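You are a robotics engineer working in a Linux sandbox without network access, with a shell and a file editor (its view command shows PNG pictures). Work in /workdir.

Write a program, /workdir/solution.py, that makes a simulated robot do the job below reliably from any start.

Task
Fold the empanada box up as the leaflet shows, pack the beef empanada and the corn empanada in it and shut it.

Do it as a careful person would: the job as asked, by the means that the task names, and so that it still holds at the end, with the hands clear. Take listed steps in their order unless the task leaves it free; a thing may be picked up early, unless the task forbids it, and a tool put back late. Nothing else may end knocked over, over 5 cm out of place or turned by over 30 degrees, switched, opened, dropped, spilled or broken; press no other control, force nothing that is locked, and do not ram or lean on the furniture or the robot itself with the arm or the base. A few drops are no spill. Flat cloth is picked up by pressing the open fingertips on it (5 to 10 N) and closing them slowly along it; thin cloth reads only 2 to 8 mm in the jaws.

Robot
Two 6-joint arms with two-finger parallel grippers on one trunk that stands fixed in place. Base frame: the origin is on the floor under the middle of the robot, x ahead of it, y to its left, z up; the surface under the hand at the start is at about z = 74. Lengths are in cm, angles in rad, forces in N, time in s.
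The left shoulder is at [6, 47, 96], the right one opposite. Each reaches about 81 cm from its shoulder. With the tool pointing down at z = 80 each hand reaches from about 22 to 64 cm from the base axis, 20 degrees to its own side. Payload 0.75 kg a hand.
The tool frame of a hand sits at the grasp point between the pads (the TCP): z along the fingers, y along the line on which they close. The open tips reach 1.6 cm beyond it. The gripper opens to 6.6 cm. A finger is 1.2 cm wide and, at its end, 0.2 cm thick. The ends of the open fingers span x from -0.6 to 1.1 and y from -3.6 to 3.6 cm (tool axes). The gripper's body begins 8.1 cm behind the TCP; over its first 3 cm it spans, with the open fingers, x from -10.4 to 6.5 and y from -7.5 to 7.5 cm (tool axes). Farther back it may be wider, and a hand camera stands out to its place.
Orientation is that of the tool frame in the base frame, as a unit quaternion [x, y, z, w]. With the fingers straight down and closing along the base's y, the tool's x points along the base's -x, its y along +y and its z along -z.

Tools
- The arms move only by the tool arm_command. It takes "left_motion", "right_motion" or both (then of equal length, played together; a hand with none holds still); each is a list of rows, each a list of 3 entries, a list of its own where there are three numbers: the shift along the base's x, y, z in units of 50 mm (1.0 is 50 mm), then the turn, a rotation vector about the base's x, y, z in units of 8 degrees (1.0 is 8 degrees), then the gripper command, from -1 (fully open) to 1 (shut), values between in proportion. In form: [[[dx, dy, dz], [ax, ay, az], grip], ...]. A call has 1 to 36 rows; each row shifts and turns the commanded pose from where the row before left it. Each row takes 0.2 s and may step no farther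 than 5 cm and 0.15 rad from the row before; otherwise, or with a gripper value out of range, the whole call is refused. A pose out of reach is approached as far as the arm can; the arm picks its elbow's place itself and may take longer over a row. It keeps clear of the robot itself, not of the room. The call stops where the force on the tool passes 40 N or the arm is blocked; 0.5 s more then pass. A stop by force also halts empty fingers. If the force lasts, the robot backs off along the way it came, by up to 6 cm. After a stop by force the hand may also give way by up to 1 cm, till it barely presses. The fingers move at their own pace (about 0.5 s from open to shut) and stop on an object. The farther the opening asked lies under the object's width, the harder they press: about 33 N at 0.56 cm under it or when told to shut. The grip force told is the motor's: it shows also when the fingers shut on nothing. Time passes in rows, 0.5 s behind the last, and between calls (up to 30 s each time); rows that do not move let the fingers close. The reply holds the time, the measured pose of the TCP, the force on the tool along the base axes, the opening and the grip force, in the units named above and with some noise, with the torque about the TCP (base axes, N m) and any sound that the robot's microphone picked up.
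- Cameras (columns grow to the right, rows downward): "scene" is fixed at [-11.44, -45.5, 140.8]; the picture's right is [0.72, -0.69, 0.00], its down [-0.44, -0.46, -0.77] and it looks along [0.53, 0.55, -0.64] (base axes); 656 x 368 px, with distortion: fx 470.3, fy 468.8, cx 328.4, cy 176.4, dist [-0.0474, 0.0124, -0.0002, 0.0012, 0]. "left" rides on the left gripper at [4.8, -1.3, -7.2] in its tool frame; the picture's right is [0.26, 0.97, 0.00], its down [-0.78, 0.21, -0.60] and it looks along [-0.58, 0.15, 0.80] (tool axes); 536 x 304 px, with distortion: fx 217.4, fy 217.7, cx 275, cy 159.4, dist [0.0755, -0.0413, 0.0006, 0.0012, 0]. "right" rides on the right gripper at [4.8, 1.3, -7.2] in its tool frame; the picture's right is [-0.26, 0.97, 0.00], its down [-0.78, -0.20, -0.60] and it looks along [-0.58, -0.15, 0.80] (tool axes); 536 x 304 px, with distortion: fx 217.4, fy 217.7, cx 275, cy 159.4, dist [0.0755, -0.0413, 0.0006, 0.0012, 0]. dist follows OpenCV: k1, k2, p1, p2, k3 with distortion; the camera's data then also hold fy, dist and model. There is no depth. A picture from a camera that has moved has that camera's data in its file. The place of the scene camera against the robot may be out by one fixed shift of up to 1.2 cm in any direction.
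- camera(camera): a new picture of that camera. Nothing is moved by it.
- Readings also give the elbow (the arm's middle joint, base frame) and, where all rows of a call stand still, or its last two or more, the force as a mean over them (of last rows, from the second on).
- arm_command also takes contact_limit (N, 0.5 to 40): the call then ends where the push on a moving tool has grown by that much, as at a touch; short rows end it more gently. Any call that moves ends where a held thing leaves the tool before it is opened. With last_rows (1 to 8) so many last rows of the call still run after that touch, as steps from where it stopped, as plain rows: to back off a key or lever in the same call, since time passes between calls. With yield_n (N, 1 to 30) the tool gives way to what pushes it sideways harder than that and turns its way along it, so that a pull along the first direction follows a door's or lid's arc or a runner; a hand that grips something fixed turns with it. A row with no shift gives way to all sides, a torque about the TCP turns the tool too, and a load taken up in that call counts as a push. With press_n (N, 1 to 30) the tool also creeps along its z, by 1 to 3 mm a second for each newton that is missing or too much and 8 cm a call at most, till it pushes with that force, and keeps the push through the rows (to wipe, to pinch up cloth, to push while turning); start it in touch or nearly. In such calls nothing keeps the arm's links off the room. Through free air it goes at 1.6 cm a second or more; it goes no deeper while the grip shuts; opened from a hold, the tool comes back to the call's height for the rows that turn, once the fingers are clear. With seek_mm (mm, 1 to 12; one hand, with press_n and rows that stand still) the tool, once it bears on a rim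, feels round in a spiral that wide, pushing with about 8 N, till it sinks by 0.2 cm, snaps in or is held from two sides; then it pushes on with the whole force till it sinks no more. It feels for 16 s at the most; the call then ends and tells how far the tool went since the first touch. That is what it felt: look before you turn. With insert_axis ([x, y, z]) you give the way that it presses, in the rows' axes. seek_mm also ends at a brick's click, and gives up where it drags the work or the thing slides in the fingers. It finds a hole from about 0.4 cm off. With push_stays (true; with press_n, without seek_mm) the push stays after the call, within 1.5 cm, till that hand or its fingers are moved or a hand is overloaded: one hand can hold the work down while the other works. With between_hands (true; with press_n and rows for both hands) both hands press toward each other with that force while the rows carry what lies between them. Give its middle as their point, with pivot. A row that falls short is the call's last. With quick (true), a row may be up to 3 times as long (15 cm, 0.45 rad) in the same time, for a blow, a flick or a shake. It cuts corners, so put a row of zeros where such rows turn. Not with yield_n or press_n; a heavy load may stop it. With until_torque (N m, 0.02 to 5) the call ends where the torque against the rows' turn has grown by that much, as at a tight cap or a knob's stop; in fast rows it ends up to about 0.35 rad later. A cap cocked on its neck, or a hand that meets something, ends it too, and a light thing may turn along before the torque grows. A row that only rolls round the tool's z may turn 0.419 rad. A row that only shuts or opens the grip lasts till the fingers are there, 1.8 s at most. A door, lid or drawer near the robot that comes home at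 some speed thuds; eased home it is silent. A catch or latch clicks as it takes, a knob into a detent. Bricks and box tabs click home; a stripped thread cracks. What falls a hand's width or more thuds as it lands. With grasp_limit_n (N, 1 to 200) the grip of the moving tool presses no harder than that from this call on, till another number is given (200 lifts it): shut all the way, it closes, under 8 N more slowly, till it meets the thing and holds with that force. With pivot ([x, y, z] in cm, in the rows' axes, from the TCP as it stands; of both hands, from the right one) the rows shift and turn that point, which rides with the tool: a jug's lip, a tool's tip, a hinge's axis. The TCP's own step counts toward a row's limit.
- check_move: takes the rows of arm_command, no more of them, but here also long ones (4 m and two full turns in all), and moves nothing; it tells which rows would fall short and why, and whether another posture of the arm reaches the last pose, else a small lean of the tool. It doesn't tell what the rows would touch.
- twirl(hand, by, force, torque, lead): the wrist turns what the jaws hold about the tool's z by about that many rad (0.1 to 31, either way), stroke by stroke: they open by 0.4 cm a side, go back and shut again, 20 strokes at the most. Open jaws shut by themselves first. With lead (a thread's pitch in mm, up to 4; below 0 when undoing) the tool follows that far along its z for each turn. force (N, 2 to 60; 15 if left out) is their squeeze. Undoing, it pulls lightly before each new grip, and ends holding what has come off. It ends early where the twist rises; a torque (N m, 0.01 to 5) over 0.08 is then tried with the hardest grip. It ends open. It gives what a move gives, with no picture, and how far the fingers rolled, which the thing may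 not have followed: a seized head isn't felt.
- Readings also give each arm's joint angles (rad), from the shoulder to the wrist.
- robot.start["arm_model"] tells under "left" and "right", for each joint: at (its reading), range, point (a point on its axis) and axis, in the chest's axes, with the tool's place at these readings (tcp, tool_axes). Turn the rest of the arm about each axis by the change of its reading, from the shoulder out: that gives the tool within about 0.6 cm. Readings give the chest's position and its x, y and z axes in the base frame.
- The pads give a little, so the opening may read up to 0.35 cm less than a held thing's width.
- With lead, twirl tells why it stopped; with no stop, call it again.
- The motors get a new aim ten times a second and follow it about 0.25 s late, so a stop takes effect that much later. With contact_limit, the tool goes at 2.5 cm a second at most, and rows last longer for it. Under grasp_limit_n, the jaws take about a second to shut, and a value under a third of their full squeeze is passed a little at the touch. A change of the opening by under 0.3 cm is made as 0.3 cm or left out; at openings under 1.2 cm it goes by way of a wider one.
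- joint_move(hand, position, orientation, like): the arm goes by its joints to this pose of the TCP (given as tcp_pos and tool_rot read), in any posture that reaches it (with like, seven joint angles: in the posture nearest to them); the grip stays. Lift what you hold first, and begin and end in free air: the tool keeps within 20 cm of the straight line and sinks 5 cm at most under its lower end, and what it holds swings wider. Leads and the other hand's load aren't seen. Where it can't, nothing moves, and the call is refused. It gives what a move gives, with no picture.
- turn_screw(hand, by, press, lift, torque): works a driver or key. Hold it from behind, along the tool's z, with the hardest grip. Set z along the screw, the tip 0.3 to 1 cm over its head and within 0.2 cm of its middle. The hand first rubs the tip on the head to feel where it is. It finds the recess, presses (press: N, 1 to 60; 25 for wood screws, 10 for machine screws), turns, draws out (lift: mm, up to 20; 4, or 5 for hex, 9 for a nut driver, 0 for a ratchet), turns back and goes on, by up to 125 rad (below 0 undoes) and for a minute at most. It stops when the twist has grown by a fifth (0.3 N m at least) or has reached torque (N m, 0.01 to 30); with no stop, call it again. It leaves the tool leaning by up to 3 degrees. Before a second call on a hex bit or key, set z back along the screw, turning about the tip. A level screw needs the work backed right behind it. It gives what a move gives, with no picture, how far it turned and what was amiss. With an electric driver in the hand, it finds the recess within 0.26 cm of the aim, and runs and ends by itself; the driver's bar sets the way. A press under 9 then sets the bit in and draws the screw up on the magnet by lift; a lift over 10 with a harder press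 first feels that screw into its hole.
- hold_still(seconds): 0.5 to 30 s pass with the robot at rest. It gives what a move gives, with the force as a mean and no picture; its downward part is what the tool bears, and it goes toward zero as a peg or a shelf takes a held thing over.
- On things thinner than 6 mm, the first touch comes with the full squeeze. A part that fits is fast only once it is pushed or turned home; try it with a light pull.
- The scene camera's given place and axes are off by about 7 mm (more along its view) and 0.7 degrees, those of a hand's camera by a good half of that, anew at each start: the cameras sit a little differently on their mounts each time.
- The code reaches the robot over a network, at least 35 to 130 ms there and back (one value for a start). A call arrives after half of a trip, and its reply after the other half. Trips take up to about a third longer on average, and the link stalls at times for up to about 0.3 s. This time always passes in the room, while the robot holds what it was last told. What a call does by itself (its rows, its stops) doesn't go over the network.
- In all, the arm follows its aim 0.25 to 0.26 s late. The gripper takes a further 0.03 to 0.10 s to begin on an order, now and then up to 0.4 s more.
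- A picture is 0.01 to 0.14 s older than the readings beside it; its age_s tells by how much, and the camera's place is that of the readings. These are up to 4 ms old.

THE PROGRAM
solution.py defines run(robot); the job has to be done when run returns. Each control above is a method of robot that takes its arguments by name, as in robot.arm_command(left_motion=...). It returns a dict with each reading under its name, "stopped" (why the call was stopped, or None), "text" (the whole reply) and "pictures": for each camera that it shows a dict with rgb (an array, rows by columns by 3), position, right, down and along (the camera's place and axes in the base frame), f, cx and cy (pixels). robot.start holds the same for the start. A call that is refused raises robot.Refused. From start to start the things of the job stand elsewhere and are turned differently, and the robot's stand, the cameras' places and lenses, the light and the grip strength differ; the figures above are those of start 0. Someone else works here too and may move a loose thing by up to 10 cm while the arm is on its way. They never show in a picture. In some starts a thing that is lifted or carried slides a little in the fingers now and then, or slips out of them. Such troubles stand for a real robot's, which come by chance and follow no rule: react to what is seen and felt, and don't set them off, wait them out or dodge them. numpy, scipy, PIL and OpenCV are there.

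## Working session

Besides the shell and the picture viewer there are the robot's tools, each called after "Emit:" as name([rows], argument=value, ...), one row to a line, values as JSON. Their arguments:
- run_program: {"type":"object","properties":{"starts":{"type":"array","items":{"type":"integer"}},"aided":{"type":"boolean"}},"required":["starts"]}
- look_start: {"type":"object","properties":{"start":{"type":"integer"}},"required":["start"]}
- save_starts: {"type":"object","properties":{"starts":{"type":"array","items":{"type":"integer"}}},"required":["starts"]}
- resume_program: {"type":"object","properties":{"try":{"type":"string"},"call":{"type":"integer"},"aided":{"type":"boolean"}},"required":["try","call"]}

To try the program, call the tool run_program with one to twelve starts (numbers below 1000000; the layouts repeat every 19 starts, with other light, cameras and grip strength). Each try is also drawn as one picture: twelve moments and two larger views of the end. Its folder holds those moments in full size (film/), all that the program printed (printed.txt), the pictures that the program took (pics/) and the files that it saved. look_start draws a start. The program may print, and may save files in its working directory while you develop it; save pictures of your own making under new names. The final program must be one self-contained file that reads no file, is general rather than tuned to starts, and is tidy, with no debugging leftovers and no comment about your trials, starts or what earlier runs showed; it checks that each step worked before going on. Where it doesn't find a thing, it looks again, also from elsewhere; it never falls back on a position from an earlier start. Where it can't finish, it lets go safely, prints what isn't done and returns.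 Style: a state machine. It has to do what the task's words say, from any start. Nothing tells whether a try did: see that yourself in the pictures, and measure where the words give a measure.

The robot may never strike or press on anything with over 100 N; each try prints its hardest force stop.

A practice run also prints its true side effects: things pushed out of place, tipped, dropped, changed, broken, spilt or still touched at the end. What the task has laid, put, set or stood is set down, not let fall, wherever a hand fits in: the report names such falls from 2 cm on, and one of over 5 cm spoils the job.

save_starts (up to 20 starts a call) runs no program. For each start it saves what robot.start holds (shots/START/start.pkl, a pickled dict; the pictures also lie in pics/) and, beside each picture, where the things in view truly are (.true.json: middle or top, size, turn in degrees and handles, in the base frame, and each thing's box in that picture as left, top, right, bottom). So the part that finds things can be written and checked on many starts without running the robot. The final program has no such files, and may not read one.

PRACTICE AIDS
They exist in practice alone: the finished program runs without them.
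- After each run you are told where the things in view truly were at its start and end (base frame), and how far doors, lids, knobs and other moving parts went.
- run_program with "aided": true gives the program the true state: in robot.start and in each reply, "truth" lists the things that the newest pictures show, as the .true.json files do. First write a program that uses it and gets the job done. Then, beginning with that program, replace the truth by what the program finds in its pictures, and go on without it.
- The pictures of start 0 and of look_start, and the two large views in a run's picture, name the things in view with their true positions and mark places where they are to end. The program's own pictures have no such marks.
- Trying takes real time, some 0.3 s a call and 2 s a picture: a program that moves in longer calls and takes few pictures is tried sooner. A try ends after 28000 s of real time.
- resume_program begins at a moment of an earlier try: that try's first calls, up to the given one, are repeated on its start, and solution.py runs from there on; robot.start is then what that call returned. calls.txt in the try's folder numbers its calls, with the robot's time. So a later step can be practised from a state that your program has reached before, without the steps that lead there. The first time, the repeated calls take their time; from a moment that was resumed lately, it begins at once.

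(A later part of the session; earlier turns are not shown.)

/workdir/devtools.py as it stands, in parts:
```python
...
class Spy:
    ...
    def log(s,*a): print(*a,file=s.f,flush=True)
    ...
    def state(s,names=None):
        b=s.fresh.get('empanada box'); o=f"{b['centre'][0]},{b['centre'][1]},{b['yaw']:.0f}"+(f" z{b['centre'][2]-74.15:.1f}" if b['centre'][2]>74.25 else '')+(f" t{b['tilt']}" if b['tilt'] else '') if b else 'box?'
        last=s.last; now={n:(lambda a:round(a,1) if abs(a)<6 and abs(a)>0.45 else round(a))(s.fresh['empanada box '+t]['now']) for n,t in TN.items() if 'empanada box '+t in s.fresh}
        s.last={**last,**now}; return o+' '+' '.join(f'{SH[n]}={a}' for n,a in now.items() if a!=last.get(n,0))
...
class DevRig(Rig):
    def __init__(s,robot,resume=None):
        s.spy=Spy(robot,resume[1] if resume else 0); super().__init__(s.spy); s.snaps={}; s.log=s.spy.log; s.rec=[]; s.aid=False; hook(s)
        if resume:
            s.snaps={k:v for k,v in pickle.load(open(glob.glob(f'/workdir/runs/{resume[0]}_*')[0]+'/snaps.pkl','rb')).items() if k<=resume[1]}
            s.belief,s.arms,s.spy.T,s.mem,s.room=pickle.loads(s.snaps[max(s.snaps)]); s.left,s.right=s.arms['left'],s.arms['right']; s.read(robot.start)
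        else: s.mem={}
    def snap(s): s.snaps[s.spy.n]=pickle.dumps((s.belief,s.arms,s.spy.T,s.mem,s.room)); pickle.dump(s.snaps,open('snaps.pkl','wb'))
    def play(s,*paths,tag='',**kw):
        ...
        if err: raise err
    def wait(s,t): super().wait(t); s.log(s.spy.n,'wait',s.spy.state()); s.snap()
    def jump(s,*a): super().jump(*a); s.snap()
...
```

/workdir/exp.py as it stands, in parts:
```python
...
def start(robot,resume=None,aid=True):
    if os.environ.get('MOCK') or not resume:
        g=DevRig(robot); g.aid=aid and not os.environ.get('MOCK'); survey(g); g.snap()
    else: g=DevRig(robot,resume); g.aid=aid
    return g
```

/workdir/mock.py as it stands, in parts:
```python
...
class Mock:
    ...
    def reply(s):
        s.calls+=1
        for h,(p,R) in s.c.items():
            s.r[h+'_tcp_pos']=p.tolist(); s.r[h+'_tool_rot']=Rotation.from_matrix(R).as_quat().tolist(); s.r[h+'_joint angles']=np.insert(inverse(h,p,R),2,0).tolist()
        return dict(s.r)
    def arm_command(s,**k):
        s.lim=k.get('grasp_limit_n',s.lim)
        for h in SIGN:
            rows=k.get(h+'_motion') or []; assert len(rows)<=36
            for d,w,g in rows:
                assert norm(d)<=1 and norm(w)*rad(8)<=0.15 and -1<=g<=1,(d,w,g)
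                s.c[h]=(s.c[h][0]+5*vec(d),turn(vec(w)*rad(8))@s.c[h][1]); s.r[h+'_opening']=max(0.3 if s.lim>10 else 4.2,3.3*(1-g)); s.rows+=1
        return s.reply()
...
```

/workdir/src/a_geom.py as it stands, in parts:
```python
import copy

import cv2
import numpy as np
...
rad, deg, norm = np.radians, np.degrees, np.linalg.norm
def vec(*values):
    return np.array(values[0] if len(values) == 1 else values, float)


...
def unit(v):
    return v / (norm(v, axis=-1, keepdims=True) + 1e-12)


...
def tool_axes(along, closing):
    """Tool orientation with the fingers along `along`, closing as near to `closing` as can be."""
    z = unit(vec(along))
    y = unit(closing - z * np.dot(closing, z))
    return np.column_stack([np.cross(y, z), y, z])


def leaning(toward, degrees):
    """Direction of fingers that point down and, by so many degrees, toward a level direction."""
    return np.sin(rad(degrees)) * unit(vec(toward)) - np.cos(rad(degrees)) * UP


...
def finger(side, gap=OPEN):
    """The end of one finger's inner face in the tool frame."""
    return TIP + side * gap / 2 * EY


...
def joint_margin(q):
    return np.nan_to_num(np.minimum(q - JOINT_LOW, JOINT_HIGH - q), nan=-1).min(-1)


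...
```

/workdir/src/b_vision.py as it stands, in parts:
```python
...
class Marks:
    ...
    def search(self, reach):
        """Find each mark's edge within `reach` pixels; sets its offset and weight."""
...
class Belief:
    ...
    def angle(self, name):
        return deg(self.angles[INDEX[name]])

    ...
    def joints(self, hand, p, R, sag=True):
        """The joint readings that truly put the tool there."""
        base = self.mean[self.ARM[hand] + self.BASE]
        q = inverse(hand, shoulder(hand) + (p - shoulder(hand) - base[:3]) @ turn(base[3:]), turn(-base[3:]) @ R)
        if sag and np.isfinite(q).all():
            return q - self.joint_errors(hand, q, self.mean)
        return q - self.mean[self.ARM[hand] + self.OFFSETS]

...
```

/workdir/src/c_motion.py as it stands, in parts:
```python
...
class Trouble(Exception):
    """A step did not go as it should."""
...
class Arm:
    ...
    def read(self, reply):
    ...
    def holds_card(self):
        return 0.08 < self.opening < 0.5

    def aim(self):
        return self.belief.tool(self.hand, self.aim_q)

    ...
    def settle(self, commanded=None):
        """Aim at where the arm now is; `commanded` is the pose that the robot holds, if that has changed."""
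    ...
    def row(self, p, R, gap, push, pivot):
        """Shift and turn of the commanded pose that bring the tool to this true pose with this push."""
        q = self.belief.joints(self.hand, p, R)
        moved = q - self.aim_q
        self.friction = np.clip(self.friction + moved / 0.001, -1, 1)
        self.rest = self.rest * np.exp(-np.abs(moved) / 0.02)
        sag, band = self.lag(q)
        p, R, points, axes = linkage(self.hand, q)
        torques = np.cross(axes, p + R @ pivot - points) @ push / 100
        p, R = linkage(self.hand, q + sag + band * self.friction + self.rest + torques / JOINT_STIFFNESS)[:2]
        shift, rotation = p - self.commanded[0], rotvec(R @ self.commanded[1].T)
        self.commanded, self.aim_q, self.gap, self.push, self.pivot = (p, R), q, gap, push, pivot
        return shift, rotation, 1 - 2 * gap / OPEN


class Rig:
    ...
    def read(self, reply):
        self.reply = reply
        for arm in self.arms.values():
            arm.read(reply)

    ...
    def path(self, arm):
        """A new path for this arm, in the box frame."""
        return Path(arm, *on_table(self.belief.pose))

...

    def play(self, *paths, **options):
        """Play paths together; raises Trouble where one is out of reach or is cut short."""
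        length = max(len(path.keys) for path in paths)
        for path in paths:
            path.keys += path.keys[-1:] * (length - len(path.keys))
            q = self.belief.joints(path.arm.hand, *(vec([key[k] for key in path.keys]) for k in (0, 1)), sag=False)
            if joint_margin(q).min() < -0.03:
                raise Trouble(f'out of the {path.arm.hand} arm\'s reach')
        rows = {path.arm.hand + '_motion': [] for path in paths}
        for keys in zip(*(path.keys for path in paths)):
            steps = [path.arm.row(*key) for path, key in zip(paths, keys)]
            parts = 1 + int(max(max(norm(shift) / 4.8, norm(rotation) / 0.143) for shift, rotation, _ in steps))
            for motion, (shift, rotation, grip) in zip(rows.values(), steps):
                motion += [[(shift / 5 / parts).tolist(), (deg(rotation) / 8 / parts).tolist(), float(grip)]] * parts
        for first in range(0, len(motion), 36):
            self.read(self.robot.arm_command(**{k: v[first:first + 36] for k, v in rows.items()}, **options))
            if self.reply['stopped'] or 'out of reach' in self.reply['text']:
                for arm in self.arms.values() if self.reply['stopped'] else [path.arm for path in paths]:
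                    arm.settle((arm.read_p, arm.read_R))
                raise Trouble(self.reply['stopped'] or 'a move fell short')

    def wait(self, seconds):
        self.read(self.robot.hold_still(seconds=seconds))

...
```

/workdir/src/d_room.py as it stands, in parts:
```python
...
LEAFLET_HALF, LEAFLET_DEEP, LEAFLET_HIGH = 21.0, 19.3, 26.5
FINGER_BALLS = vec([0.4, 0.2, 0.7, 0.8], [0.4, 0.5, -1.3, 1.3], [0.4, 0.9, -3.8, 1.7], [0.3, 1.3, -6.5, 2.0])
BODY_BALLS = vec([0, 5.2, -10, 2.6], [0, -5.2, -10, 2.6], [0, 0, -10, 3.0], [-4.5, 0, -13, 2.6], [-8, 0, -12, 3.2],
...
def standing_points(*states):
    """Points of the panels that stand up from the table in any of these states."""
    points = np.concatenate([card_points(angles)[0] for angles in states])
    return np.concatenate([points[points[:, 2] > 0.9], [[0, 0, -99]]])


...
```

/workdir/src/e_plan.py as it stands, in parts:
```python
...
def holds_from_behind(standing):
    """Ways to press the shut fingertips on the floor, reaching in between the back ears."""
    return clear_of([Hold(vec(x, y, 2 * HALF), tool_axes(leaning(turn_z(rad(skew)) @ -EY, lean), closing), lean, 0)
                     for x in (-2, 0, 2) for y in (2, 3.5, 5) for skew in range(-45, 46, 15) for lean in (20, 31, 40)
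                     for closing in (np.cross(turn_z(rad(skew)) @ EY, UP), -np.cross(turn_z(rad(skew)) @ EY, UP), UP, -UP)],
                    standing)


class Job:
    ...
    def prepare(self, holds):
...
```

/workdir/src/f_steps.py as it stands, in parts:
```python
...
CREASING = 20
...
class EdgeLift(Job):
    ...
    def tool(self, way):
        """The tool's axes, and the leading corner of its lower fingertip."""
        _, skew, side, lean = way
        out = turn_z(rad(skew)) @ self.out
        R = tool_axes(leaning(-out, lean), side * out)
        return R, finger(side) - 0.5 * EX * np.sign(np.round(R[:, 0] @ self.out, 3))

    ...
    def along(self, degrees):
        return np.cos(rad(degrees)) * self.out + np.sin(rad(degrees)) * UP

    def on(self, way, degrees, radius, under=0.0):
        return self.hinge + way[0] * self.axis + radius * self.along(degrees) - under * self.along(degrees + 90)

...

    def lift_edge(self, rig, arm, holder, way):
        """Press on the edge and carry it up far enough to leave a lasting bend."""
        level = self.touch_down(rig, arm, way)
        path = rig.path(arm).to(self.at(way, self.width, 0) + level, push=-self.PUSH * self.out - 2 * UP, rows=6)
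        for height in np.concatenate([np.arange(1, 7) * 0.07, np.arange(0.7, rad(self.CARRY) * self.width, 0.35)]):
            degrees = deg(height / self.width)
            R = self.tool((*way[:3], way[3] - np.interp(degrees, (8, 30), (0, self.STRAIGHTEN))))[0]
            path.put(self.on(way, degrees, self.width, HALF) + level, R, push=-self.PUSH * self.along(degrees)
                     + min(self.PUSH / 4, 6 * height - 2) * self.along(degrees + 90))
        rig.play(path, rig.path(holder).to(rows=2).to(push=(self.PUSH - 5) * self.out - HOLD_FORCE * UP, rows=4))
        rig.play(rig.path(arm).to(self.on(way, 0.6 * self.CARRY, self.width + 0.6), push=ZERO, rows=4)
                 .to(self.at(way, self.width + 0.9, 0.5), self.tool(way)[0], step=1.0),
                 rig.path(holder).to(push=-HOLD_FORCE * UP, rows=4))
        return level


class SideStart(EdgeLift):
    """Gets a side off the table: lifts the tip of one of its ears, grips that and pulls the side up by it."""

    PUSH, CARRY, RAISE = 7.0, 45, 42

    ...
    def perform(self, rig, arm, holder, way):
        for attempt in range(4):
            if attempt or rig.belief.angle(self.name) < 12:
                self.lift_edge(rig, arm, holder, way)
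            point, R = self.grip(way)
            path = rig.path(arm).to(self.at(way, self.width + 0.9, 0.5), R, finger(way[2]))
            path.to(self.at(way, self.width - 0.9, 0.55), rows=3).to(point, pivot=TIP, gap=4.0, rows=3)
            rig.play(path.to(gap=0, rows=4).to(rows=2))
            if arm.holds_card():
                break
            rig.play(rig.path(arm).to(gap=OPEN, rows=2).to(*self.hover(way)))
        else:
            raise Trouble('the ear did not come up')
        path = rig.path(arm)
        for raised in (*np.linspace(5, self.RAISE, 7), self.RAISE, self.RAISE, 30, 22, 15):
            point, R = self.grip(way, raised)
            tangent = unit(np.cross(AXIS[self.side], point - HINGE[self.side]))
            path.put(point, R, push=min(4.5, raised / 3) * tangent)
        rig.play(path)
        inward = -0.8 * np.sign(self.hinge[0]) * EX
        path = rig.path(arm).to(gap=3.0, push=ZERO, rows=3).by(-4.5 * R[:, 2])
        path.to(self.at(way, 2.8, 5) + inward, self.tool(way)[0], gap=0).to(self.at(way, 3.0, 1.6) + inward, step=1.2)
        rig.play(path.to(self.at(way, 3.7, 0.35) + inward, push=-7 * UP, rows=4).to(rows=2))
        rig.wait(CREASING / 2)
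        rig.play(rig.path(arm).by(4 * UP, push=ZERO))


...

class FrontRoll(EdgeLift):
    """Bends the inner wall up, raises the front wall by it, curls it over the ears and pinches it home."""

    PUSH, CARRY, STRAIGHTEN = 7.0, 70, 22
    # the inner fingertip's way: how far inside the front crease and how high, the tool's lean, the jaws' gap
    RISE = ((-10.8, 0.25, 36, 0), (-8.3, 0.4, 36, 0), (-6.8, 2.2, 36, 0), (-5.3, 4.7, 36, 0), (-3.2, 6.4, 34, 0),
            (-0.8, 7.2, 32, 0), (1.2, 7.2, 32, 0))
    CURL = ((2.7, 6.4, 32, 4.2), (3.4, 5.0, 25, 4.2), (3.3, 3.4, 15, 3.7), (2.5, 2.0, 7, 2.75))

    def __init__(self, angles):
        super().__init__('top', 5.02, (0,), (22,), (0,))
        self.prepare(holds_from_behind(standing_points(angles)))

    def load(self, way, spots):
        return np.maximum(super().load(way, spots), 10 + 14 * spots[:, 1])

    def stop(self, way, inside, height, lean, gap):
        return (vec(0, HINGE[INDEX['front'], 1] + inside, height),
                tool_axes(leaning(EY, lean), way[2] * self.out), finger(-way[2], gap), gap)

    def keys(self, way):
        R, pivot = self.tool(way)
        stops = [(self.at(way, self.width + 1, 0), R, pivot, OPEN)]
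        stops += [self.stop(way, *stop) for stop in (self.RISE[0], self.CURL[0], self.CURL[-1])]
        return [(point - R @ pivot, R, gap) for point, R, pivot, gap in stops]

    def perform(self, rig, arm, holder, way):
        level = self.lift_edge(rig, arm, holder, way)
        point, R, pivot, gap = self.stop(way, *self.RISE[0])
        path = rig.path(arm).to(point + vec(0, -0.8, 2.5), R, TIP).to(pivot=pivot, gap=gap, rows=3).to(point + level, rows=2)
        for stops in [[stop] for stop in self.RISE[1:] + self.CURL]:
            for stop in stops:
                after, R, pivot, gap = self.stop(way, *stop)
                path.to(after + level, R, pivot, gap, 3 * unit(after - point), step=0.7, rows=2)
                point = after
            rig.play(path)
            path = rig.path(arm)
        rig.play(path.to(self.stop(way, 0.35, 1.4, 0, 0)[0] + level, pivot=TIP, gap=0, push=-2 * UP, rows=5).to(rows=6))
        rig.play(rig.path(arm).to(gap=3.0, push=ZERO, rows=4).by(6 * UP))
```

```bash
cd /workdir; python3 - <<'E'
s=open('src/c_motion.py').read()
i=s.index('    def play(self'); j=s.index('    def wait(self')
s=s[:i]+'''    def play(self, *paths, holding=False, **options):
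        """Play paths together; raises Trouble where one is out of reach or is cut short.

        Card that leaves the fingers ends the paths only if a hand was meant to be `holding` it.
        """
        length = max(len(path.keys) for path in paths)
        keys = {path.arm: path.keys + path.keys[-1:] * (length - len(path.keys)) for path in paths}
        for arm, own in keys.items():
            q = self.belief.joints(arm.hand, *(vec([key[k] for key in own]) for k in (0, 1)), sag=False)
            if joint_margin(q).min() < -0.03:
                raise Trouble(f'out of the {arm.hand} arm\\'s reach')
        for _ in range(6):
            pressing = {arm: arm.key for arm in self.arms.values() if arm not in keys and arm.push.any()}
            done = self.send(keys, options)
            if done is None:
                return
            for arm in self.arms.values() if self.reply['stopped'] else keys:
                arm.settle((arm.read_p, arm.read_R))
            if holding or 'left the tool' not in (self.reply['stopped'] or ''):
                break
            keys, length = {arm: own[done:] for arm, own in keys.items()}, length - done
            keys.update({arm: [key] * length for arm, key in pressing.items()})
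        raise Trouble(self.reply['stopped'] or 'a move fell short')

    def send(self, keys, options):
        """Command the arms through these keys; None if all went well, else how many were done."""
        rows, numbers = {arm.hand + '_motion': [] for arm in keys}, []
        for number, moment in enumerate(zip(*keys.values())):
            steps = [arm.row(*key) for arm, key in zip(keys, moment)]
            parts = 1 + int(max(max(norm(shift) / 4.8, norm(rotation) / 0.143) for shift, rotation, _ in steps))
            numbers += [number] * parts
            for motion, (shift, rotation, grip) in zip(rows.values(), steps):
                motion += [[(shift / 5 / parts).tolist(), (deg(rotation) / 8 / parts).tolist(), float(grip)]] * parts
        for first in range(0, len(numbers), 36):
            self.read(self.robot.arm_command(**{k: v[first:first + 36] for k, v in rows.items()}, **options))
            if self.reply['stopped'] or 'out of reach' in self.reply['text']:
                row = re.search(r'row (\\d+)', self.reply['stopped'] or '')
                return numbers[min(first + (int(row[1]) - 1 if row else 35), len(numbers) - 1)]
        return None

'''+s[j:]
s=s.replace("""        q = self.belief.joints(self.hand, p, R)
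        moved = q - self.aim_q
""","""        self.key = p, R, gap, push, pivot
        q = self.belief.joints(self.hand, p, R)
        moved = q - self.aim_q
""")
open('src/c_motion.py','w').write(s)
s=open('src/a_geom.py').read().replace("import copy\n","import copy\nimport re\n"); open('src/a_geom.py','w').write(s)
s=open('devtools.py').read()
s=s.replace("s.left,s.right=s.arms['left'],s.arms['right']; s.read(robot.start)","s.left,s.right=s.arms['left'],s.arms['right']; s.read(robot.start)\n            for a in s.arms.values():\n                if not hasattr(a,'key'): a.key=(*a.aim(),a.gap,a.push,a.pivot)")
s=s.replace("    def wait(s,t):","    def send(s,keys,options):\n        d=super().send(keys,options)\n        if d is not None: s.log(s.spy.n,'STOP at key',d,s.reply['stopped'],s.spy.state())\n        return d\n    def wait(s,t):")
open('devtools.py','w').write(s)
s=open('src/d_room.py').read()
s=s.replace("[0.4, 0.5, -1.3, 1.3], [0.4, 0.9, -3.8, 1.7], [0.3, 1.3, -6.5, 2.0])","[0.4, 0.6, -1.3, 1.4], [0.3, 1.3, -3.8, 2.2], [0.1, 2.0, -6.3, 2.6])")
open('src/d_room.py','w').write(s)
E
grep -n "holding\|rig.play(twist\|rig.play(path)" src/*.py | head -20
```

```text
src/c_motion.py:155:    def play(self, *paths, holding=False, **options):
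src/c_motion.py:158:        Card that leaves the fingers ends the paths only if a hand was meant to be `holding` it.
src/c_motion.py:173:            if holding or 'left the tool' not in (self.reply['stopped'] or ''):
src/e_plan.py:76:    A subclass gives `ways` to do it, their `keys` (tool poses) and `load` (the twist on the holding hand).
src/f_steps.py:120:        rig.play(path)
src/f_steps.py:220:        rig.play(twist(rig.path(arm), self.now, self.OVER))
src/f_steps.py:222:        rig.play(twist(rig.path(arm), self.OVER, 0.62 * self.OVER).to(gap=3.0, rows=4).by(5 * UP, step=1.5))
src/f_steps.py:260:            rig.play(path)
src/h_move.py:120:    rig.play(path)
```

Emit:
resume_program(try="035_start0", call=197, aided=true)

```text
start 0: the program ran to its end; ended at 730 s after 20 calls; force stops 0; side effects: none; picture: runs/037_start0/film.png
truly, at the start (base frame, cm): empanada box middle [41.8, 21.8, 74.1], turned 164.0 degrees; beef empanada middle [34.4, -21.6, 76.1], turned 32.0 degrees; empanada box inside top [41.7, 21.7, 74.3], turned 164.0 degrees; corn empanada middle [38.7, -30.7, 76.1], turned 17.0 degrees; serving board middle [36.5, -26.1, 74.4], turned 25.0 degrees; empanada box lid flap middle [34.0, -5.3, 74.1], turned to 0.0 degrees (shut 90.0, open 0.0); empanada box left lid wing middle [45.4, 0.4, 74.1], turned to 0.0 degrees (shut 90.0, open 0.0); empanada box lid middle [36.5, 3.3, 74.1], turned to 0.0 degrees (shut 90.0, open 0.0); empanada box right back ear middle [29.1, 15.2, 74.1], turned to 0.0 degrees (shut 90.0, open 0.0); empanada box back wall middle [39.1, 12.3, 74.1], turned to -0.0 degrees (shut 90.0, open 0.0); empanada box right lid wing middle [27.3, 5.6, 74.1], turned to 0.0 degrees (shut 90.0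, open 0.0); empanada box right side middle [31.8, 24.7, 74.1], turned to 0.0 degrees (shut 90.0, open 0.0); empanada box left back ear middle [49.1, 9.5, 74.1], turned to 0.0 degrees (shut 90.0, open 0.0); empanada box left side middle [51.8, 19.0, 74.1], turned to 0.0 degrees (shut 90.0, open 0.0); empanada box front wall middle [44.5, 31.4, 74.1], turned to -0.0 degrees (shut 90.0, open 0.0); empanada box right front ear middle [34.6, 34.5, 74.1], turned to -0.0 degrees (shut 90.0, open 0.0)
truly, at the end (base frame, cm): empanada box middle [30.6, 17.8, 74.2], turned -179.0 degrees; beef empanada middle [34.4, -21.6, 76.1], turned 32.0 degrees; empanada box inside top [30.6, 17.6, 74.3], turned -179.0 degrees; corn empanada middle [38.7, -30.7, 76.1], turned 17.0 degrees; empanada box inner wall middle [30.4, 26.6, 79.5], turned to 58.5 degrees (shut 90.0, open 0.0); empanada box right front ear middle [24.8, 25.4, 76.7], turned to 81.6 degrees (shut 90.0, open 0.0); empanada box front wall middle [30.4, 27.0, 75.9], turned to 49.1 degrees (shut 90.0, open 0.0); empanada box right side middle [22.2, 17.6, 76.4], turned to 83.6 degrees (shut 90.0, open 0.0); empanada box left front ear middle [36.1, 25.8, 76.8], turned to 80.0 degrees (shut 90.0, open 0.0); empanada box left side middle [39.1, 18.0, 76.4], turned to 81.7 degrees (shut 90.0, open 0.0); empanada box right back ear middle [24.6, 9.2, 76.6], turned to 61.7 degrees (shut 90.0, open 0.0); empanada box left back ear middle [36.9, 9.8, 76.7], turned to 72.0 degrees (shut 90.0, open 0.0); empanada box back wall middle [30.8, 7.9, 74.1], turned to -0.0 degrees (shut 90.0, open 0.0); serving board middle [36.5, -26.1, 74.4], turned 25.0 degrees; empanada box lid middle [31.0, -1.5, 74.1], turned to 0.0 degrees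 (shut 90.0, open 0.0); empanada box right lid wing middle [21.6, -2.0, 74.2], turned to 0.1 degrees (shut 90.0, open 0.0)
truly, parts that move: empanada box lid flap turns from 90 (shut) to 0 (open) degrees: 0 at the start, 0 to 0.7 on the way, 0.7 at the end; empanada box left lid wing turns from 90 (shut) to 0 (open) degrees: 0 at the start, 0 to 0.2 on the way, 0.2 at the end; empanada box lid turns from 90 (shut) to 0 (open) degrees: 0 at the start, -0.2 to 0 on the way, 0 at the end; empanada box right back ear turns from 90 (shut) to 0 (open) degrees: 0 at the start, 0 to 67.6 on the way, 61.7 at the end; empanada box back wall turns from 90 (shut) to 0 (open) degrees: -0 at the start, -0 to 1.3 on the way, -0 at the end; empanada box right lid wing turns from 90 (shut) to 0 (open) degrees: 0 at the start, 0 to 0.1 on the way, 0.1 at the end; empanada box right side turns from 90 (shut) to 0 (open) degrees: 0 at the start, 0 to 92.1 on the way, 83.6 at the end; empanada box left back ear turns from 90 (shut) to 0 (open) degrees: 0 at the start, 0 to 72 on the way, 72 at the end
```

```bash
cd /workdir; ./ll 18 | cut -c1-220
```

```text
/workdir/runs/037_start0
198 touch_down |l e[0.35,-0.22,-0.01] 0.6 F[4,-2,11] | 30.4,17.9,-177 z0.1 t1 F=-0.9 B=1.3 S+=92 S-=82 Ef+=72 Ef-=72 Eb+=68 Eb-=72
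199 lift_edge |l e[0.06,0.17,-0.01] 0.9 F[2,-5,-1] |r e[-0.37,0.38,-0.03] 0.8 F[2,9,25] | 30.5,17.7,-178 F=7 T=49 I=14 B=0 S+=84 Eb+=62
200 lift_edge |l e[0.1,-0.05,0.02] 0.2 F[-2,0,2] |r e[-0.38,0.36,-0.01] 0.5 F[-0,3,24] | 30.5,17.7,-178 F=0 T=21 I=0.5
201 perform |l e[-0.21,-0.52,0.31] 0.5 F[3,-14,2] | 30.5,17.6,-179 T=20 I=0
202 perform |l e[0.06,-0.26,0.36] 0.8 F[-1,-6,-0] | 30.6,17.6,-179 T=44 I=10
203 perform |l e[0.11,-0.01,0.12] 0.9 F[2,-3,-4] | 30.6,17.6,-179 F=19 T=46
204 perform |l e[0.12,0.01,0.21] 0.7 F[1,-3,-4] | 30.6,17.6,-179 F=42 T=44 I=8 S+=80 S-=79 Ef+=75 Ef-=74
205 perform |l e[0.08,0.14,0.31] 0.6 F[0,-3,-2] | 30.6,17.6,-179 F=62 T=43 S+=76 S-=75 Ef+=81 Ef-=81
206 perform |l e[0.06,0.14,0.33] 0.5 F[2,-4,2] | 30.6,17.6,-179 F=78 T=42 Ef+=86 Ef-=86
207 perform |l e[0.18,0.33,0.43] 0.5 F[-0,0,5] o4.29/2 | 30.6,17.6,-179 F=88 T=48 I=11 S+=78 S-=77 Ef+=97 Ef-=98
208 perform |l e[0.18,0.11,0.37] 0.6 F[5,-5,10] o4.26/1 | 30.6,17.6,-179 F=92 T=51 I=31 S+=82 S-=82 Ef+=104 Ef-=105
209 perform |l e[0.04,0.1,0.16] 0.4 F[3,-2,6] o3.72/1 | 30.6,17.6,-179 F=91 T=58 I=62 S+=86 S-=86 Ef+=94 Ef-=94
210 perform |l e[-0.09,-0.03,0.14] 0.4 F[2,-1,6] o2.76/2 | 30.6,17.6,-179 F=88 T=64 I=86 S+=87 S-=87 Ef+=89 Ef-=89
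211 perform |l e[-0.12,0.17,0.42] 0.3 F[0,2,18] o0.94/33 | 30.6,17.7,-179 F=90 T=73 I=107 S+=88 S-=88 Ef+=90 Ef-=90
212 perform |l e[0.16,-0.07,0.01] 0.3 F[-0,-1,-3] o3.04/0 | 30.6,17.7,-179 F=49 T=38 I=59 S+=84 S-=82 Ef+=82 Ef-=80
214 finish |r e[-0.3,-0.06,0.24] 0.6 F[-5,-7,-3] | 30.6,17.8,-179 I=58
217 look l ok 124/127 d[-0.13, 0.08],-1.1 err[0.3, 0.2],1 | 30.6,17.8,-179  | 
```

```bash
cd /workdir; cat > solution.py <<'E'
import sys; sys.path.insert(0,'/workdir')
from exp import *
def run(robot):
    g=start(robot,('037',210))
    job=FrontRoll(g.belief.angles); _,hand,way,h=g.mem['s']; arm,holder=g.arms[hand],g.arms[OTHER[hand]]
    at=lambda z:job.stop(way,0.35,z,0,0)
    g.play(g.path(arm).to(at(2.6)[0],at(2.6)[1],TIP,1.6,ZERO,rows=4).to(rows=2),tag='g1.6')
    for z in(2.0,1.4,0.9): g.play(g.path(arm).to(at(z)[0],push=-4*UP,rows=4).to(rows=1),tag=f'z{z}')
    g.play(g.path(arm).to(gap=0,rows=6),tag='shut',grasp_limit_n=10)
    for f in(10,16,22): g.play(g.path(arm).to(push=-f*UP,rows=4).to(rows=1),tag=f'f{f}')
    g.play(g.path(arm).to(gap=0,rows=4),tag='hard',grasp_limit_n=200)
    g.play(g.path(arm).to(gap=3.0, push=ZERO, rows=4).by(6 * UP))
E
```

```text
(no output)
```

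Emit:
resume_program(try="037_start0", call=210, aided=true)

```text
start 0: the program ran to its end; ended at 730 s after 11 calls; force stops 0; side effects: ebox is still touched; picture: runs/038_start0/film.png
truly, at the start (base frame, cm): empanada box middle [41.8, 21.8, 74.1], turned 164.0 degrees; beef empanada middle [34.4, -21.6, 76.1], turned 32.0 degrees; empanada box inside top [41.7, 21.7, 74.3], turned 164.0 degrees; corn empanada middle [38.7, -30.7, 76.1], turned 17.0 degrees; serving board middle [36.5, -26.1, 74.4], turned 25.0 degrees; empanada box lid flap middle [34.0, -5.3, 74.1], turned to 0.0 degrees (shut 90.0, open 0.0); empanada box left lid wing middle [45.4, 0.4, 74.1], turned to 0.0 degrees (shut 90.0, open 0.0); empanada box lid middle [36.5, 3.3, 74.1], turned to 0.0 degrees (shut 90.0, open 0.0); empanada box right back ear middle [29.1, 15.2, 74.1], turned to 0.0 degrees (shut 90.0, open 0.0); empanada box back wall middle [39.1, 12.3, 74.1], turned to -0.0 degrees (shut 90.0, open 0.0); empanada box right lid wing middle [27.3, 5.6, 74.1], turned to 0.0 degrees (shut 90.0, open 0.0); empanada box right side middle [31.8, 24.7, 74.1], turned to 0.0 degrees (shut 90.0, open 0.0); empanada box left back ear middle [49.1, 9.5, 74.1], turned to 0.0 degrees (shut 90.0, open 0.0); empanada box left side middle [51.8, 19.0, 74.1], turned to 0.0 degrees (shut 90.0, open 0.0); empanada box front wall middle [44.5, 31.4, 74.1], turned to -0.0 degrees (shut 90.0, open 0.0); empanada box right front ear middle [34.6, 34.5, 74.1], turned to -0.0 degrees (shut 90.0, open 0.0)
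truly, at the end (base frame, cm): empanada box middle [30.5, 17.6, 74.1], turned -179.0 degrees; empanada box inside top [30.5, 17.4, 74.3], turned -179.0 degrees; corn empanada middle [38.7, -30.7, 76.1], turned 17.0 degrees; empanada box inner wall middle [30.3, 26.1, 79.3], turned to 69.8 degrees (shut 90.0, open 0.0); empanada box back wall middle [30.7, 7.6, 74.1], turned to 0.0 degrees (shut 90.0, open 0.0); empanada box right back ear middle [24.5, 8.9, 76.6], turned to 61.2 degrees (shut 90.0, open 0.0); empanada box wall top middle [30.3, 28.1, 78.0], turned to 33.9 degrees (shut 90.0, open 0.0); empanada box front wall middle [30.3, 26.7, 75.9], turned to 50.8 degrees (shut 90.0, open 0.0); empanada box left front ear middle [36.0, 25.5, 76.8], turned to 80.6 degrees (shut 90.0, open 0.0); empanada box left back ear middle [36.7, 9.6, 76.7], turned to 72.0 degrees (shut 90.0, open 0.0); empanada box right side middle [22.1, 17.4, 76.4], turned to 83.6 degrees (shut 90.0, open 0.0); empanada box right front ear middle [24.7, 25.2, 76.7], turned to 82.1 degrees (shut 90.0, open 0.0); empanada box left side middle [39.0, 17.8, 76.4], turned to 81.7 degrees (shut 90.0, open 0.0); empanada box lid middle [30.9, -1.7, 74.2], turned to -0.0 degrees (shut 90.0, open 0.0); empanada box right lid wing middle [21.5, -2.2, 74.2], turned to 0.1 degrees (shut 90.0, open 0.0); empanada box left lid wing middle [40.3, -1.8, 74.2], turned to 0.2 degrees (shut 90.0, open 0.0)
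truly, parts that move: empanada box lid flap turns from 90 (shut) to 0 (open) degrees: 0 at the start, 0 to 0 on the way, 0 at the end; empanada box left lid wing turns from 90 (shut) to 0 (open) degrees: 0 at the start, 0 to 0.2 on the way, 0.2 at the end; empanada box lid turns from 90 (shut) to 0 (open) degrees: 0 at the start, -0.2 to 0 on the way, -0 at the end; empanada box right back ear turns from 90 (shut) to 0 (open) degrees: 0 at the start, 0 to 67.6 on the way, 61.2 at the end; empanada box back wall turns from 90 (shut) to 0 (open) degrees: -0 at the start, -0 to 1.3 on the way, 0 at the end; empanada box right lid wing turns from 90 (shut) to 0 (open) degrees: 0 at the start, 0 to 0.1 on the way, 0.1 at the end; empanada box right side turns from 90 (shut) to 0 (open) degrees: 0 at the start, 0 to 92.1 on the way, 83.6 at the end; empanada box left back ear turns from 90 (shut) to 0 (open) degrees: 0 at the start, 0 to 72 on the way, 72 at the end
```

```bash
cd /workdir; ./ll 18 | cut -c1-220
```

```text
/workdir/runs/038_start0
211 g1.6 |l e[-0,0.38,0.11] 0.9 F[1,2,-1] o1.64/2 | 30.6,17.6,-179 F=89 T=60 I=101 S+=87 S-=87 Ef+=90 Ef-=90 Eb+=62 Eb-=72
212 STOP at key 4 stopped in row 5 (left hand): the held thing left the tool; the commanded pose is now the measured one 30.5,17.6,-179 I=105
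213 z2.0 |l e[0.03,0.41,0.17] 0.8 F[-2,3,2] o1.61/2 | 30.5,17.6,-179 
214 z1.4 |l e[-0.04,0.43,0.41] 0.8 F[-0,2,5] o1.61/2 | 30.5,17.6,-179 I=106 S+=88
215 z0.9 |l e[-0.05,0.43,0.44] 0.9 F[0,2,3] o1.59/1 | 30.5,17.6,-179 T=61 I=108 S-=88
216 shut |l e[-0.05,0.15,0.32] 0.6 F[1,1,8] o0.83/20 | 30.5,17.6,-179 F=90 T=62 I=118
217 f10 |l e[-0.05,0.15,0.32] 0.6 F[2,1,10] o0.83/20 | 30.5,17.6,-179 
218 f16 |l e[-0.05,0.15,0.32] 0.6 F[2,0,17] o0.83/20 | 30.5,17.6,-179 Eb+=61
219 f22 |l e[-0.06,0.15,0.32] 0.7 F[1,2,22] o0.83/20 | 30.5,17.6,-179 
220 hard |l e[-0.06,0.15,0.31] 0.7 F[1,2,22] o0.83/20 | 30.5,17.6,-179 
221 run |l e[-0.26,0.37,0.46] 0.8 F[0,-0,-2] o3.04/0 | 30.5,17.6,-179 F=51 T=34 I=70 S+=84 S-=82 Ef+=82 Ef-=81
```

```bash
cd /workdir; python3 - <<'E'
s=open('src/f_steps.py').read()
# split lift_edge into carry + let down
s=s.replace('''    def lift_edge(self, rig, arm, holder, way):
        """Press on the edge and carry it up far enough to leave a lasting bend."""
''','''    def lift_edge(self, rig, arm, holder, way):
        """Press on the edge and carry it up far enough to leave a lasting bend; returns the table's level."""
''')
s=s.replace('''        rig.play(rig.path(arm).to(self.on(way, 0.6 * self.CARRY, self.width + 0.6), push=ZERO, rows=4)
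                 .to(self.at(way, self.width + 0.9, 0.5), self.tool(way)[0], step=1.0),
                 rig.path(holder).to(push=-HOLD_FORCE * UP, rows=4))
        return level
''','''        return level

    def let_down(self, rig, arm, holder, way):
        rig.play(rig.path(arm).to(self.on(way, 0.6 * self.CARRY, self.width + 0.6), push=ZERO, rows=4)
                 .to(self.at(way, self.width + 0.9, 0.5), self.tool(way)[0], step=1.0),
                 rig.path(holder).to(push=-HOLD_FORCE * UP, rows=4))
''')
s=s.replace('''                self.lift_edge(rig, arm, holder, way)
            point, R = self.grip(way)''','''                self.lift_edge(rig, arm, holder, way)
                self.let_down(rig, arm, holder, way)
            point, R = self.grip(way)''')
i=s.index('class FrontRoll')
s=s[:i]+'''class FrontRoll(EdgeLift):
    """Creases the wall's top, raises the front wall, curls the inner wall over the ears and pinches it home."""

    PUSH, CARRY, STRAIGHTEN = 7.0, 62, 24
    # the inner fingertip's way: how far inside the front crease and how high, the tool's lean, the jaws' gap
    RISE = ((-8.5, 1.2, 38, 0), (-5.5, 1.5, 38, 0), (-4.3, 3.4, 38, 0), (-2.5, 5.4, 36, 0), (-0.4, 6.2, 34, 0),
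            (1.2, 6.3, 32, 0))
    CURL = ((2.6, 5.9, 32, 4.2), (3.3, 4.8, 25, 4.2), (3.2, 3.3, 15, 3.7), (2.4, 2.0, 7, 2.75))

    def __init__(self, angles):
        super().__init__('top', 5.02, (0,), (22,), (0,))
        self.prepare(holds_from_behind(standing_points(angles)))

    def load(self, way, spots):
        return np.maximum(super().load(way, spots), 10 + 14 * spots[:, 1])

    def stop(self, way, inside, height, lean, gap):
        return (vec(0, HINGE[INDEX['front'], 1] + inside, height),
                tool_axes(leaning(EY, lean), way[2] * self.out), finger(-way[2], gap), gap)

    def keys(self, way):
        R, pivot = self.tool(way)
        stops = [(self.at(way, self.width + 1, 0), R, pivot, OPEN)]
        stops += [self.stop(way, *stop) for stop in (self.RISE[0], self.CURL[0], self.CURL[-1])]
        return [(point - R @ pivot, R, gap) for point, R, pivot, gap in stops]

    def crease_top(self, rig, arm, holder, way):
        level = self.lift_edge(rig, arm, holder, way)
        path = rig.path(arm).to(self.at(way, 0.8, 3.4) + level, push=-4 * self.out, step=0.5)
        rig.play(path, rig.path(holder).to(push=-HOLD_FORCE * UP, rows=4))
        rig.play(rig.path(arm).to(self.at(way, -1.5, 3.3) + level, step=0.5).to(rows=1))
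        rig.wait(CREASING)
        rig.play(rig.path(arm).to(self.at(way, 3.0, 4.0), push=ZERO, step=1.0).by(vec(0, -2.5, 3.5)))
        return level

    def perform(self, rig, arm, holder, way):
        level = self.crease_top(rig, arm, holder, way)
        point, R, pivot, gap = self.stop(way, *self.RISE[0])
        path = rig.path(arm).to(point + vec(0, -2, 5), R, TIP).to(pivot=pivot, gap=gap, rows=3).to(point + vec(0, -1.5, 1)).to(point + level)
        for stops in [[stop] for stop in self.RISE[1:] + self.CURL]:
            for stop in stops:
                after, R, pivot, gap = self.stop(way, *stop)
                path.to(after + level, R, pivot, gap, 3 * unit(after - point), step=0.7, rows=2)
                point = after
            rig.play(path)
            path = rig.path(arm)
        rig.play(path.to(self.stop(way, 0.35, 1.4, 0, 0)[0] + level, pivot=TIP, gap=1.6, push=-2 * UP, rows=4).to(rows=1))
        rig.play(rig.path(arm).to(gap=0, rows=6))
        rig.play(rig.path(arm).to(gap=3.0, push=ZERO, rows=4).by(6 * UP))
'''
open('src/f_steps.py','w').write(s)
E
cat > solution.py <<'E'
import sys; sys.path.insert(0,'/workdir')
from exp import *
def run(robot):
    g=start(robot,('035',197))
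    job=FrontRoll(g.belief.angles); _,hand,way,h=g.mem['s']; arm,holder=g.arms[hand],g.arms[OTHER[hand]]
    job.perform(g,arm,holder,way)
E
```

```text
(no output)
```

Emit:
resume_program(try="035_start0", call=197, aided=true)

```text
start 0: the program ran to its end; ended at 739 s after 18 calls; force stops 0; side effects: ebox is still touched; picture: runs/039_start0/film.png
truly, at the start (base frame, cm): empanada box middle [41.8, 21.8, 74.1], turned 164.0 degrees; beef empanada middle [34.4, -21.6, 76.1], turned 32.0 degrees; empanada box inside top [41.7, 21.7, 74.3], turned 164.0 degrees; corn empanada middle [38.7, -30.7, 76.1], turned 17.0 degrees; serving board middle [36.5, -26.1, 74.4], turned 25.0 degrees; empanada box lid flap middle [34.0, -5.3, 74.1], turned to 0.0 degrees (shut 90.0, open 0.0); empanada box left lid wing middle [45.4, 0.4, 74.1], turned to 0.0 degrees (shut 90.0, open 0.0); empanada box lid middle [36.5, 3.3, 74.1], turned to 0.0 degrees (shut 90.0, open 0.0); empanada box right back ear middle [29.1, 15.2, 74.1], turned to 0.0 degrees (shut 90.0, open 0.0); empanada box back wall middle [39.1, 12.3, 74.1], turned to -0.0 degrees (shut 90.0, open 0.0); empanada box right lid wing middle [27.3, 5.6, 74.1], turned to 0.0 degrees (shut 90.0, open 0.0); empanada box right side middle [31.8, 24.7, 74.1], turned to 0.0 degrees (shut 90.0, open 0.0); empanada box left back ear middle [49.1, 9.5, 74.1], turned to 0.0 degrees (shut 90.0, open 0.0); empanada box left side middle [51.8, 19.0, 74.1], turned to 0.0 degrees (shut 90.0, open 0.0); empanada box front wall middle [44.5, 31.4, 74.1], turned to -0.0 degrees (shut 90.0, open 0.0); empanada box right front ear middle [34.6, 34.5, 74.1], turned to -0.0 degrees (shut 90.0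, open 0.0)
truly, at the end (base frame, cm): empanada box middle [30.5, 17.7, 74.1], turned -178.0 degrees; empanada box inside top [30.5, 17.5, 74.3], turned -178.0 degrees; corn empanada middle [38.7, -30.7, 76.1], turned 17.0 degrees; empanada box back wall middle [30.8, 7.8, 74.2], turned to 0.1 degrees (shut 90.0, open 0.0); empanada box right back ear middle [24.6, 9.0, 76.6], turned to 61.7 degrees (shut 90.0, open 0.0); empanada box left back ear middle [36.8, 9.8, 76.7], turned to 72.0 degrees (shut 90.0, open 0.0); empanada box left front ear middle [36.0, 26.1, 76.8], turned to 72.3 degrees (shut 90.0, open 0.0); empanada box inner wall middle [30.1, 31.1, 76.8], turned to 0.8 degrees (shut 90.0, open 0.0); empanada box right side middle [22.1, 17.5, 76.4], turned to 84.0 degrees (shut 90.0, open 0.0); empanada box right front ear middle [24.5, 25.7, 76.7], turned to 72.2 degrees (shut 90.0, open 0.0); empanada box front wall middle [30.2, 27.6, 74.2], turned to 0.2 degrees (shut 90.0, open 0.0); empanada box wall top middle [30.1, 30.0, 74.5], turned to 64.7 degrees (shut 90.0, open 0.0); empanada box left side middle [38.9, 18.0, 76.4], turned to 82.0 degrees (shut 90.0, open 0.0); empanada box lid middle [31.0, -1.6, 74.2], turned to -0.2 degrees (shut 90.0, open 0.0); empanada box right lid wing middle [21.6, -2.2, 74.2], turned to 0.1 degrees (shut 90.0, open 0.0); empanada box left lid wing middle [40.5, -1.6, 74.2], turned to 0.2 degrees (shut 90.0, open 0.0)
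truly, parts that move: empanada box lid flap turns from 90 (shut) to 0 (open) degrees: 0 at the start, 0 to 0 on the way, 0 at the end; empanada box left lid wing turns from 90 (shut) to 0 (open) degrees: 0 at the start, 0 to 0.2 on the way, 0.2 at the end; empanada box lid turns from 90 (shut) to 0 (open) degrees: 0 at the start, -0.2 to 0 on the way, -0.2 at the end; empanada box right back ear turns from 90 (shut) to 0 (open) degrees: 0 at the start, 0 to 67.6 on the way, 61.7 at the end; empanada box back wall turns from 90 (shut) to 0 (open) degrees: -0 at the start, -0 to 1.2 on the way, 0.1 at the end; empanada box right lid wing turns from 90 (shut) to 0 (open) degrees: 0 at the start, 0 to 0.1 on the way, 0.1 at the end; empanada box right side turns from 90 (shut) to 0 (open) degrees: 0 at the start, 0 to 92.1 on the way, 84 at the end; empanada box left back ear turns from 90 (shut) to 0 (open) degrees: 0 at the start, 0 to 72 on the way, 72 at the end
```

```bash
cd /workdir; ./ll 22 | cut -c1-220
```

```text
/workdir/runs/039_start0
198 touch_down |l e[0.31,-0.22,-0.01] 0.6 F[4,-2,11] | 30.4,17.9,-177 z0.1 t1 F=-0.9 B=1.2 S+=92 S-=82 Ef+=72 Ef-=72 Eb+=68 Eb-=72
199 lift_edge |l e[0.01,0.24,-0.04] 1.0 F[2,-6,-1] |r e[-0.38,0.38,-0.03] 0.8 F[2,8,25] | 30.5,17.7,-178 F=6 T=43 I=15 B=0 S+=84 Eb+=62
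200 crease_top |l e[-0.09,0.19,0.11] 1.1 F[1,-7,3] |r e[-0.38,0.37,-0.02] 0.6 F[-0,3,24] | 30.5,17.7,-178 F=8 T=64 I=11
201 crease_top |l e[-0.09,0.17,0.2] 0.8 F[2,-7,1] | 30.5,17.7,-178 F=12 T=104 I=10
202 wait 30.5,17.7,-178 F=10 T=110 I=8
203 crease_top |l e[-0.17,-0.09,0.15] 0.3 F[-2,2,-1] | 30.5,17.7,-178 F=1.1 T=65 I=1.4
204 perform |l e[0.06,0.42,0.4] 0.9 F[1,-2,-4] | 30.5,17.7,-178 T=72 I=1.5
205 perform |l e[-0.06,0.2,0.4] 1.0 F[1,-3,-3] | 30.5,17.7,-178 F=7 T=88 I=2.9
206 perform |l e[0.14,0.41,0.46] 1.0 F[1,-1,-3] | 30.5,17.7,-178 F=0 T=65 I=0.8
207 perform |l e[0.18,0.46,0.35] 1.0 F[1,-1,-5] | 30.5,17.7,-178 
208 perform |l e[0.29,0.31,0.26] 0.8 F[3,-2,0] | 30.5,17.7,-178 
209 perform |l e[0.29,0.34,0.25] 0.4 F[-1,1,2] o4.16/0 | 30.5,17.7,-178 
210 perform |l e[0.2,0.12,0.01] 0.4 F[2,-3,1] o4.16/0 | 30.5,17.7,-178 
211 perform |l e[0.1,-0.24,-0.05] 0.5 F[1,-3,2] o3.67/0 | 30.5,17.7,-178 
212 perform |l e[0.07,-0.51,-0.06] 0.6 F[3,-3,1] o2.76/0 | 30.5,17.7,-178 
213 perform |l e[0.13,-0.13,-0.01] 0.4 F[-1,1,2] o1.56/0 | 30.5,17.7,-178 
214 perform |l e[0.12,-0.16,-0.05] 0.4 F[-0,1,2] | 30.5,17.7,-178 
215 perform |l e[0.02,-0.03,0.11] 0.4 F[1,-0,-3] o2.99/0 | 30.5,17.7,-178 
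```

```bash
cd /workdir; python3 - <<'E'
s=open('src/f_steps.py').read()
i=s.index('class FrontRoll')
s=s[:i]+'''class FrontRoll(EdgeLift):
    """Creases the wall's top, raises the front wall, curls the inner wall over the ears and pinches it home."""

    PUSH, CARRY, STRAIGHTEN = 7.0, 62, 24
    # the outer fingertip's way: how far inside the front crease and how high, the tool's lean, the jaws' gap
    RISE = ((-6.2, 0.3, 38, OPEN), (-3.8, 0.4, 38, OPEN), (-3.3, 1.9, 38, OPEN), (-2.0, 3.1, 40, OPEN),
            (-0.3, 3.6, 44, OPEN))
    CURL = ((-0.3, 3.6, 44, 4.2), (-0.3, 3.2, 25, 4.0), (-0.3, 2.4, 14, 3.6), (-0.3, 1.7, 6, 2.7), (-0.3, 1.4, 0, 1.6))

    def __init__(self, angles):
        super().__init__('top', 5.02, (0,), (22,), (0,))
        self.prepare(holds_from_behind(standing_points(angles)))

    def load(self, way, spots):
        return np.maximum(super().load(way, spots), 10 + 14 * spots[:, 1])

    def stop(self, way, inside, height, lean, gap):
        return (vec(0, HINGE[INDEX['front'], 1] + inside, height),
                tool_axes(leaning(EY, lean), way[2] * self.out), finger(way[2], gap), gap)

    def grip(self, way, raised):
        """The fingertips' place and the tool's axes on the inner wall, with the front wall at this angle."""
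        corner = HINGE[INDEX['front']] + WIDTH[INDEX['front']] * self.along(raised)
        return corner + 2.8 * self.along(98), tool_axes(-self.along(98), way[2] * self.out)

    def keys(self, way):
        R, pivot = self.tool(way)
        stops = [(self.at(way, self.width + 1, 0), R, pivot, OPEN), (*self.grip(way, 42), TIP, OPEN)]
        stops += [self.stop(way, *stop) for stop in (self.RISE[0], self.RISE[-1], self.CURL[-1])]
        return [(point - R @ pivot, R, gap) for point, R, pivot, gap in stops]

    def crease_top(self, rig, arm, holder, way):
        level = self.lift_edge(rig, arm, holder, way)
        path = rig.path(arm).to(self.at(way, 0.8, 3.4) + level, push=-4 * self.out, step=0.5)
        rig.play(path.to(self.at(way, -1.8, 3.2) + level, step=0.5).to(rows=1),
                 rig.path(holder).to(push=-HOLD_FORCE * UP, rows=4))
        rig.wait(CREASING)
        path = rig.path(arm).to(self.at(way, 0.6, 3.2) + level, push=ZERO, step=1.0)
        rig.play(path.to(*self.grip(way, 3), TIP, 4.0, rows=3).to(gap=0, rows=4).to(rows=2))
        if not arm.holds_card():
            raise Trouble('the inner wall is not in the fingers')
        path = rig.path(arm)
        for raised in (8, 14, 20, 27, 34, 42, 42, 42, 42, 34, 25):
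            path.put(*self.grip(way, raised), push=3 * UP)
        rig.play(path)
        rig.play(rig.path(arm).to(gap=OPEN, push=ZERO, rows=4))
        return level

    def perform(self, rig, arm, holder, way):
        level = self.crease_top(rig, arm, holder, way)
        point, R, pivot, gap = self.stop(way, *self.RISE[0])
        path = rig.path(arm).to(point + vec(0, -1, 3), R, pivot).to(point + level, step=1.0)
        for stops in [[stop] for stop in self.RISE[1:] + self.CURL]:
            for stop in stops:
                point, R, pivot, gap = self.stop(way, *stop)
                push = 3 * unit(np.cross(self.axis, point - HINGE[INDEX['front']])) * (stop in self.RISE)
                path.to(point + level, R, pivot, gap, push, step=0.7, rows=3)
            rig.play(path)
            path = rig.path(arm)
        rig.play(rig.path(arm).to(self.stop(way, 0.35, 1.4, 0, 0)[0] + level, pivot=TIP, gap=0, rows=3).to(rows=4))
        rig.play(rig.path(arm).to(gap=3.0, push=ZERO, rows=4).by(6 * UP))
'''
open('src/f_steps.py','w').write(s)
E
```

```text
(no output)
```

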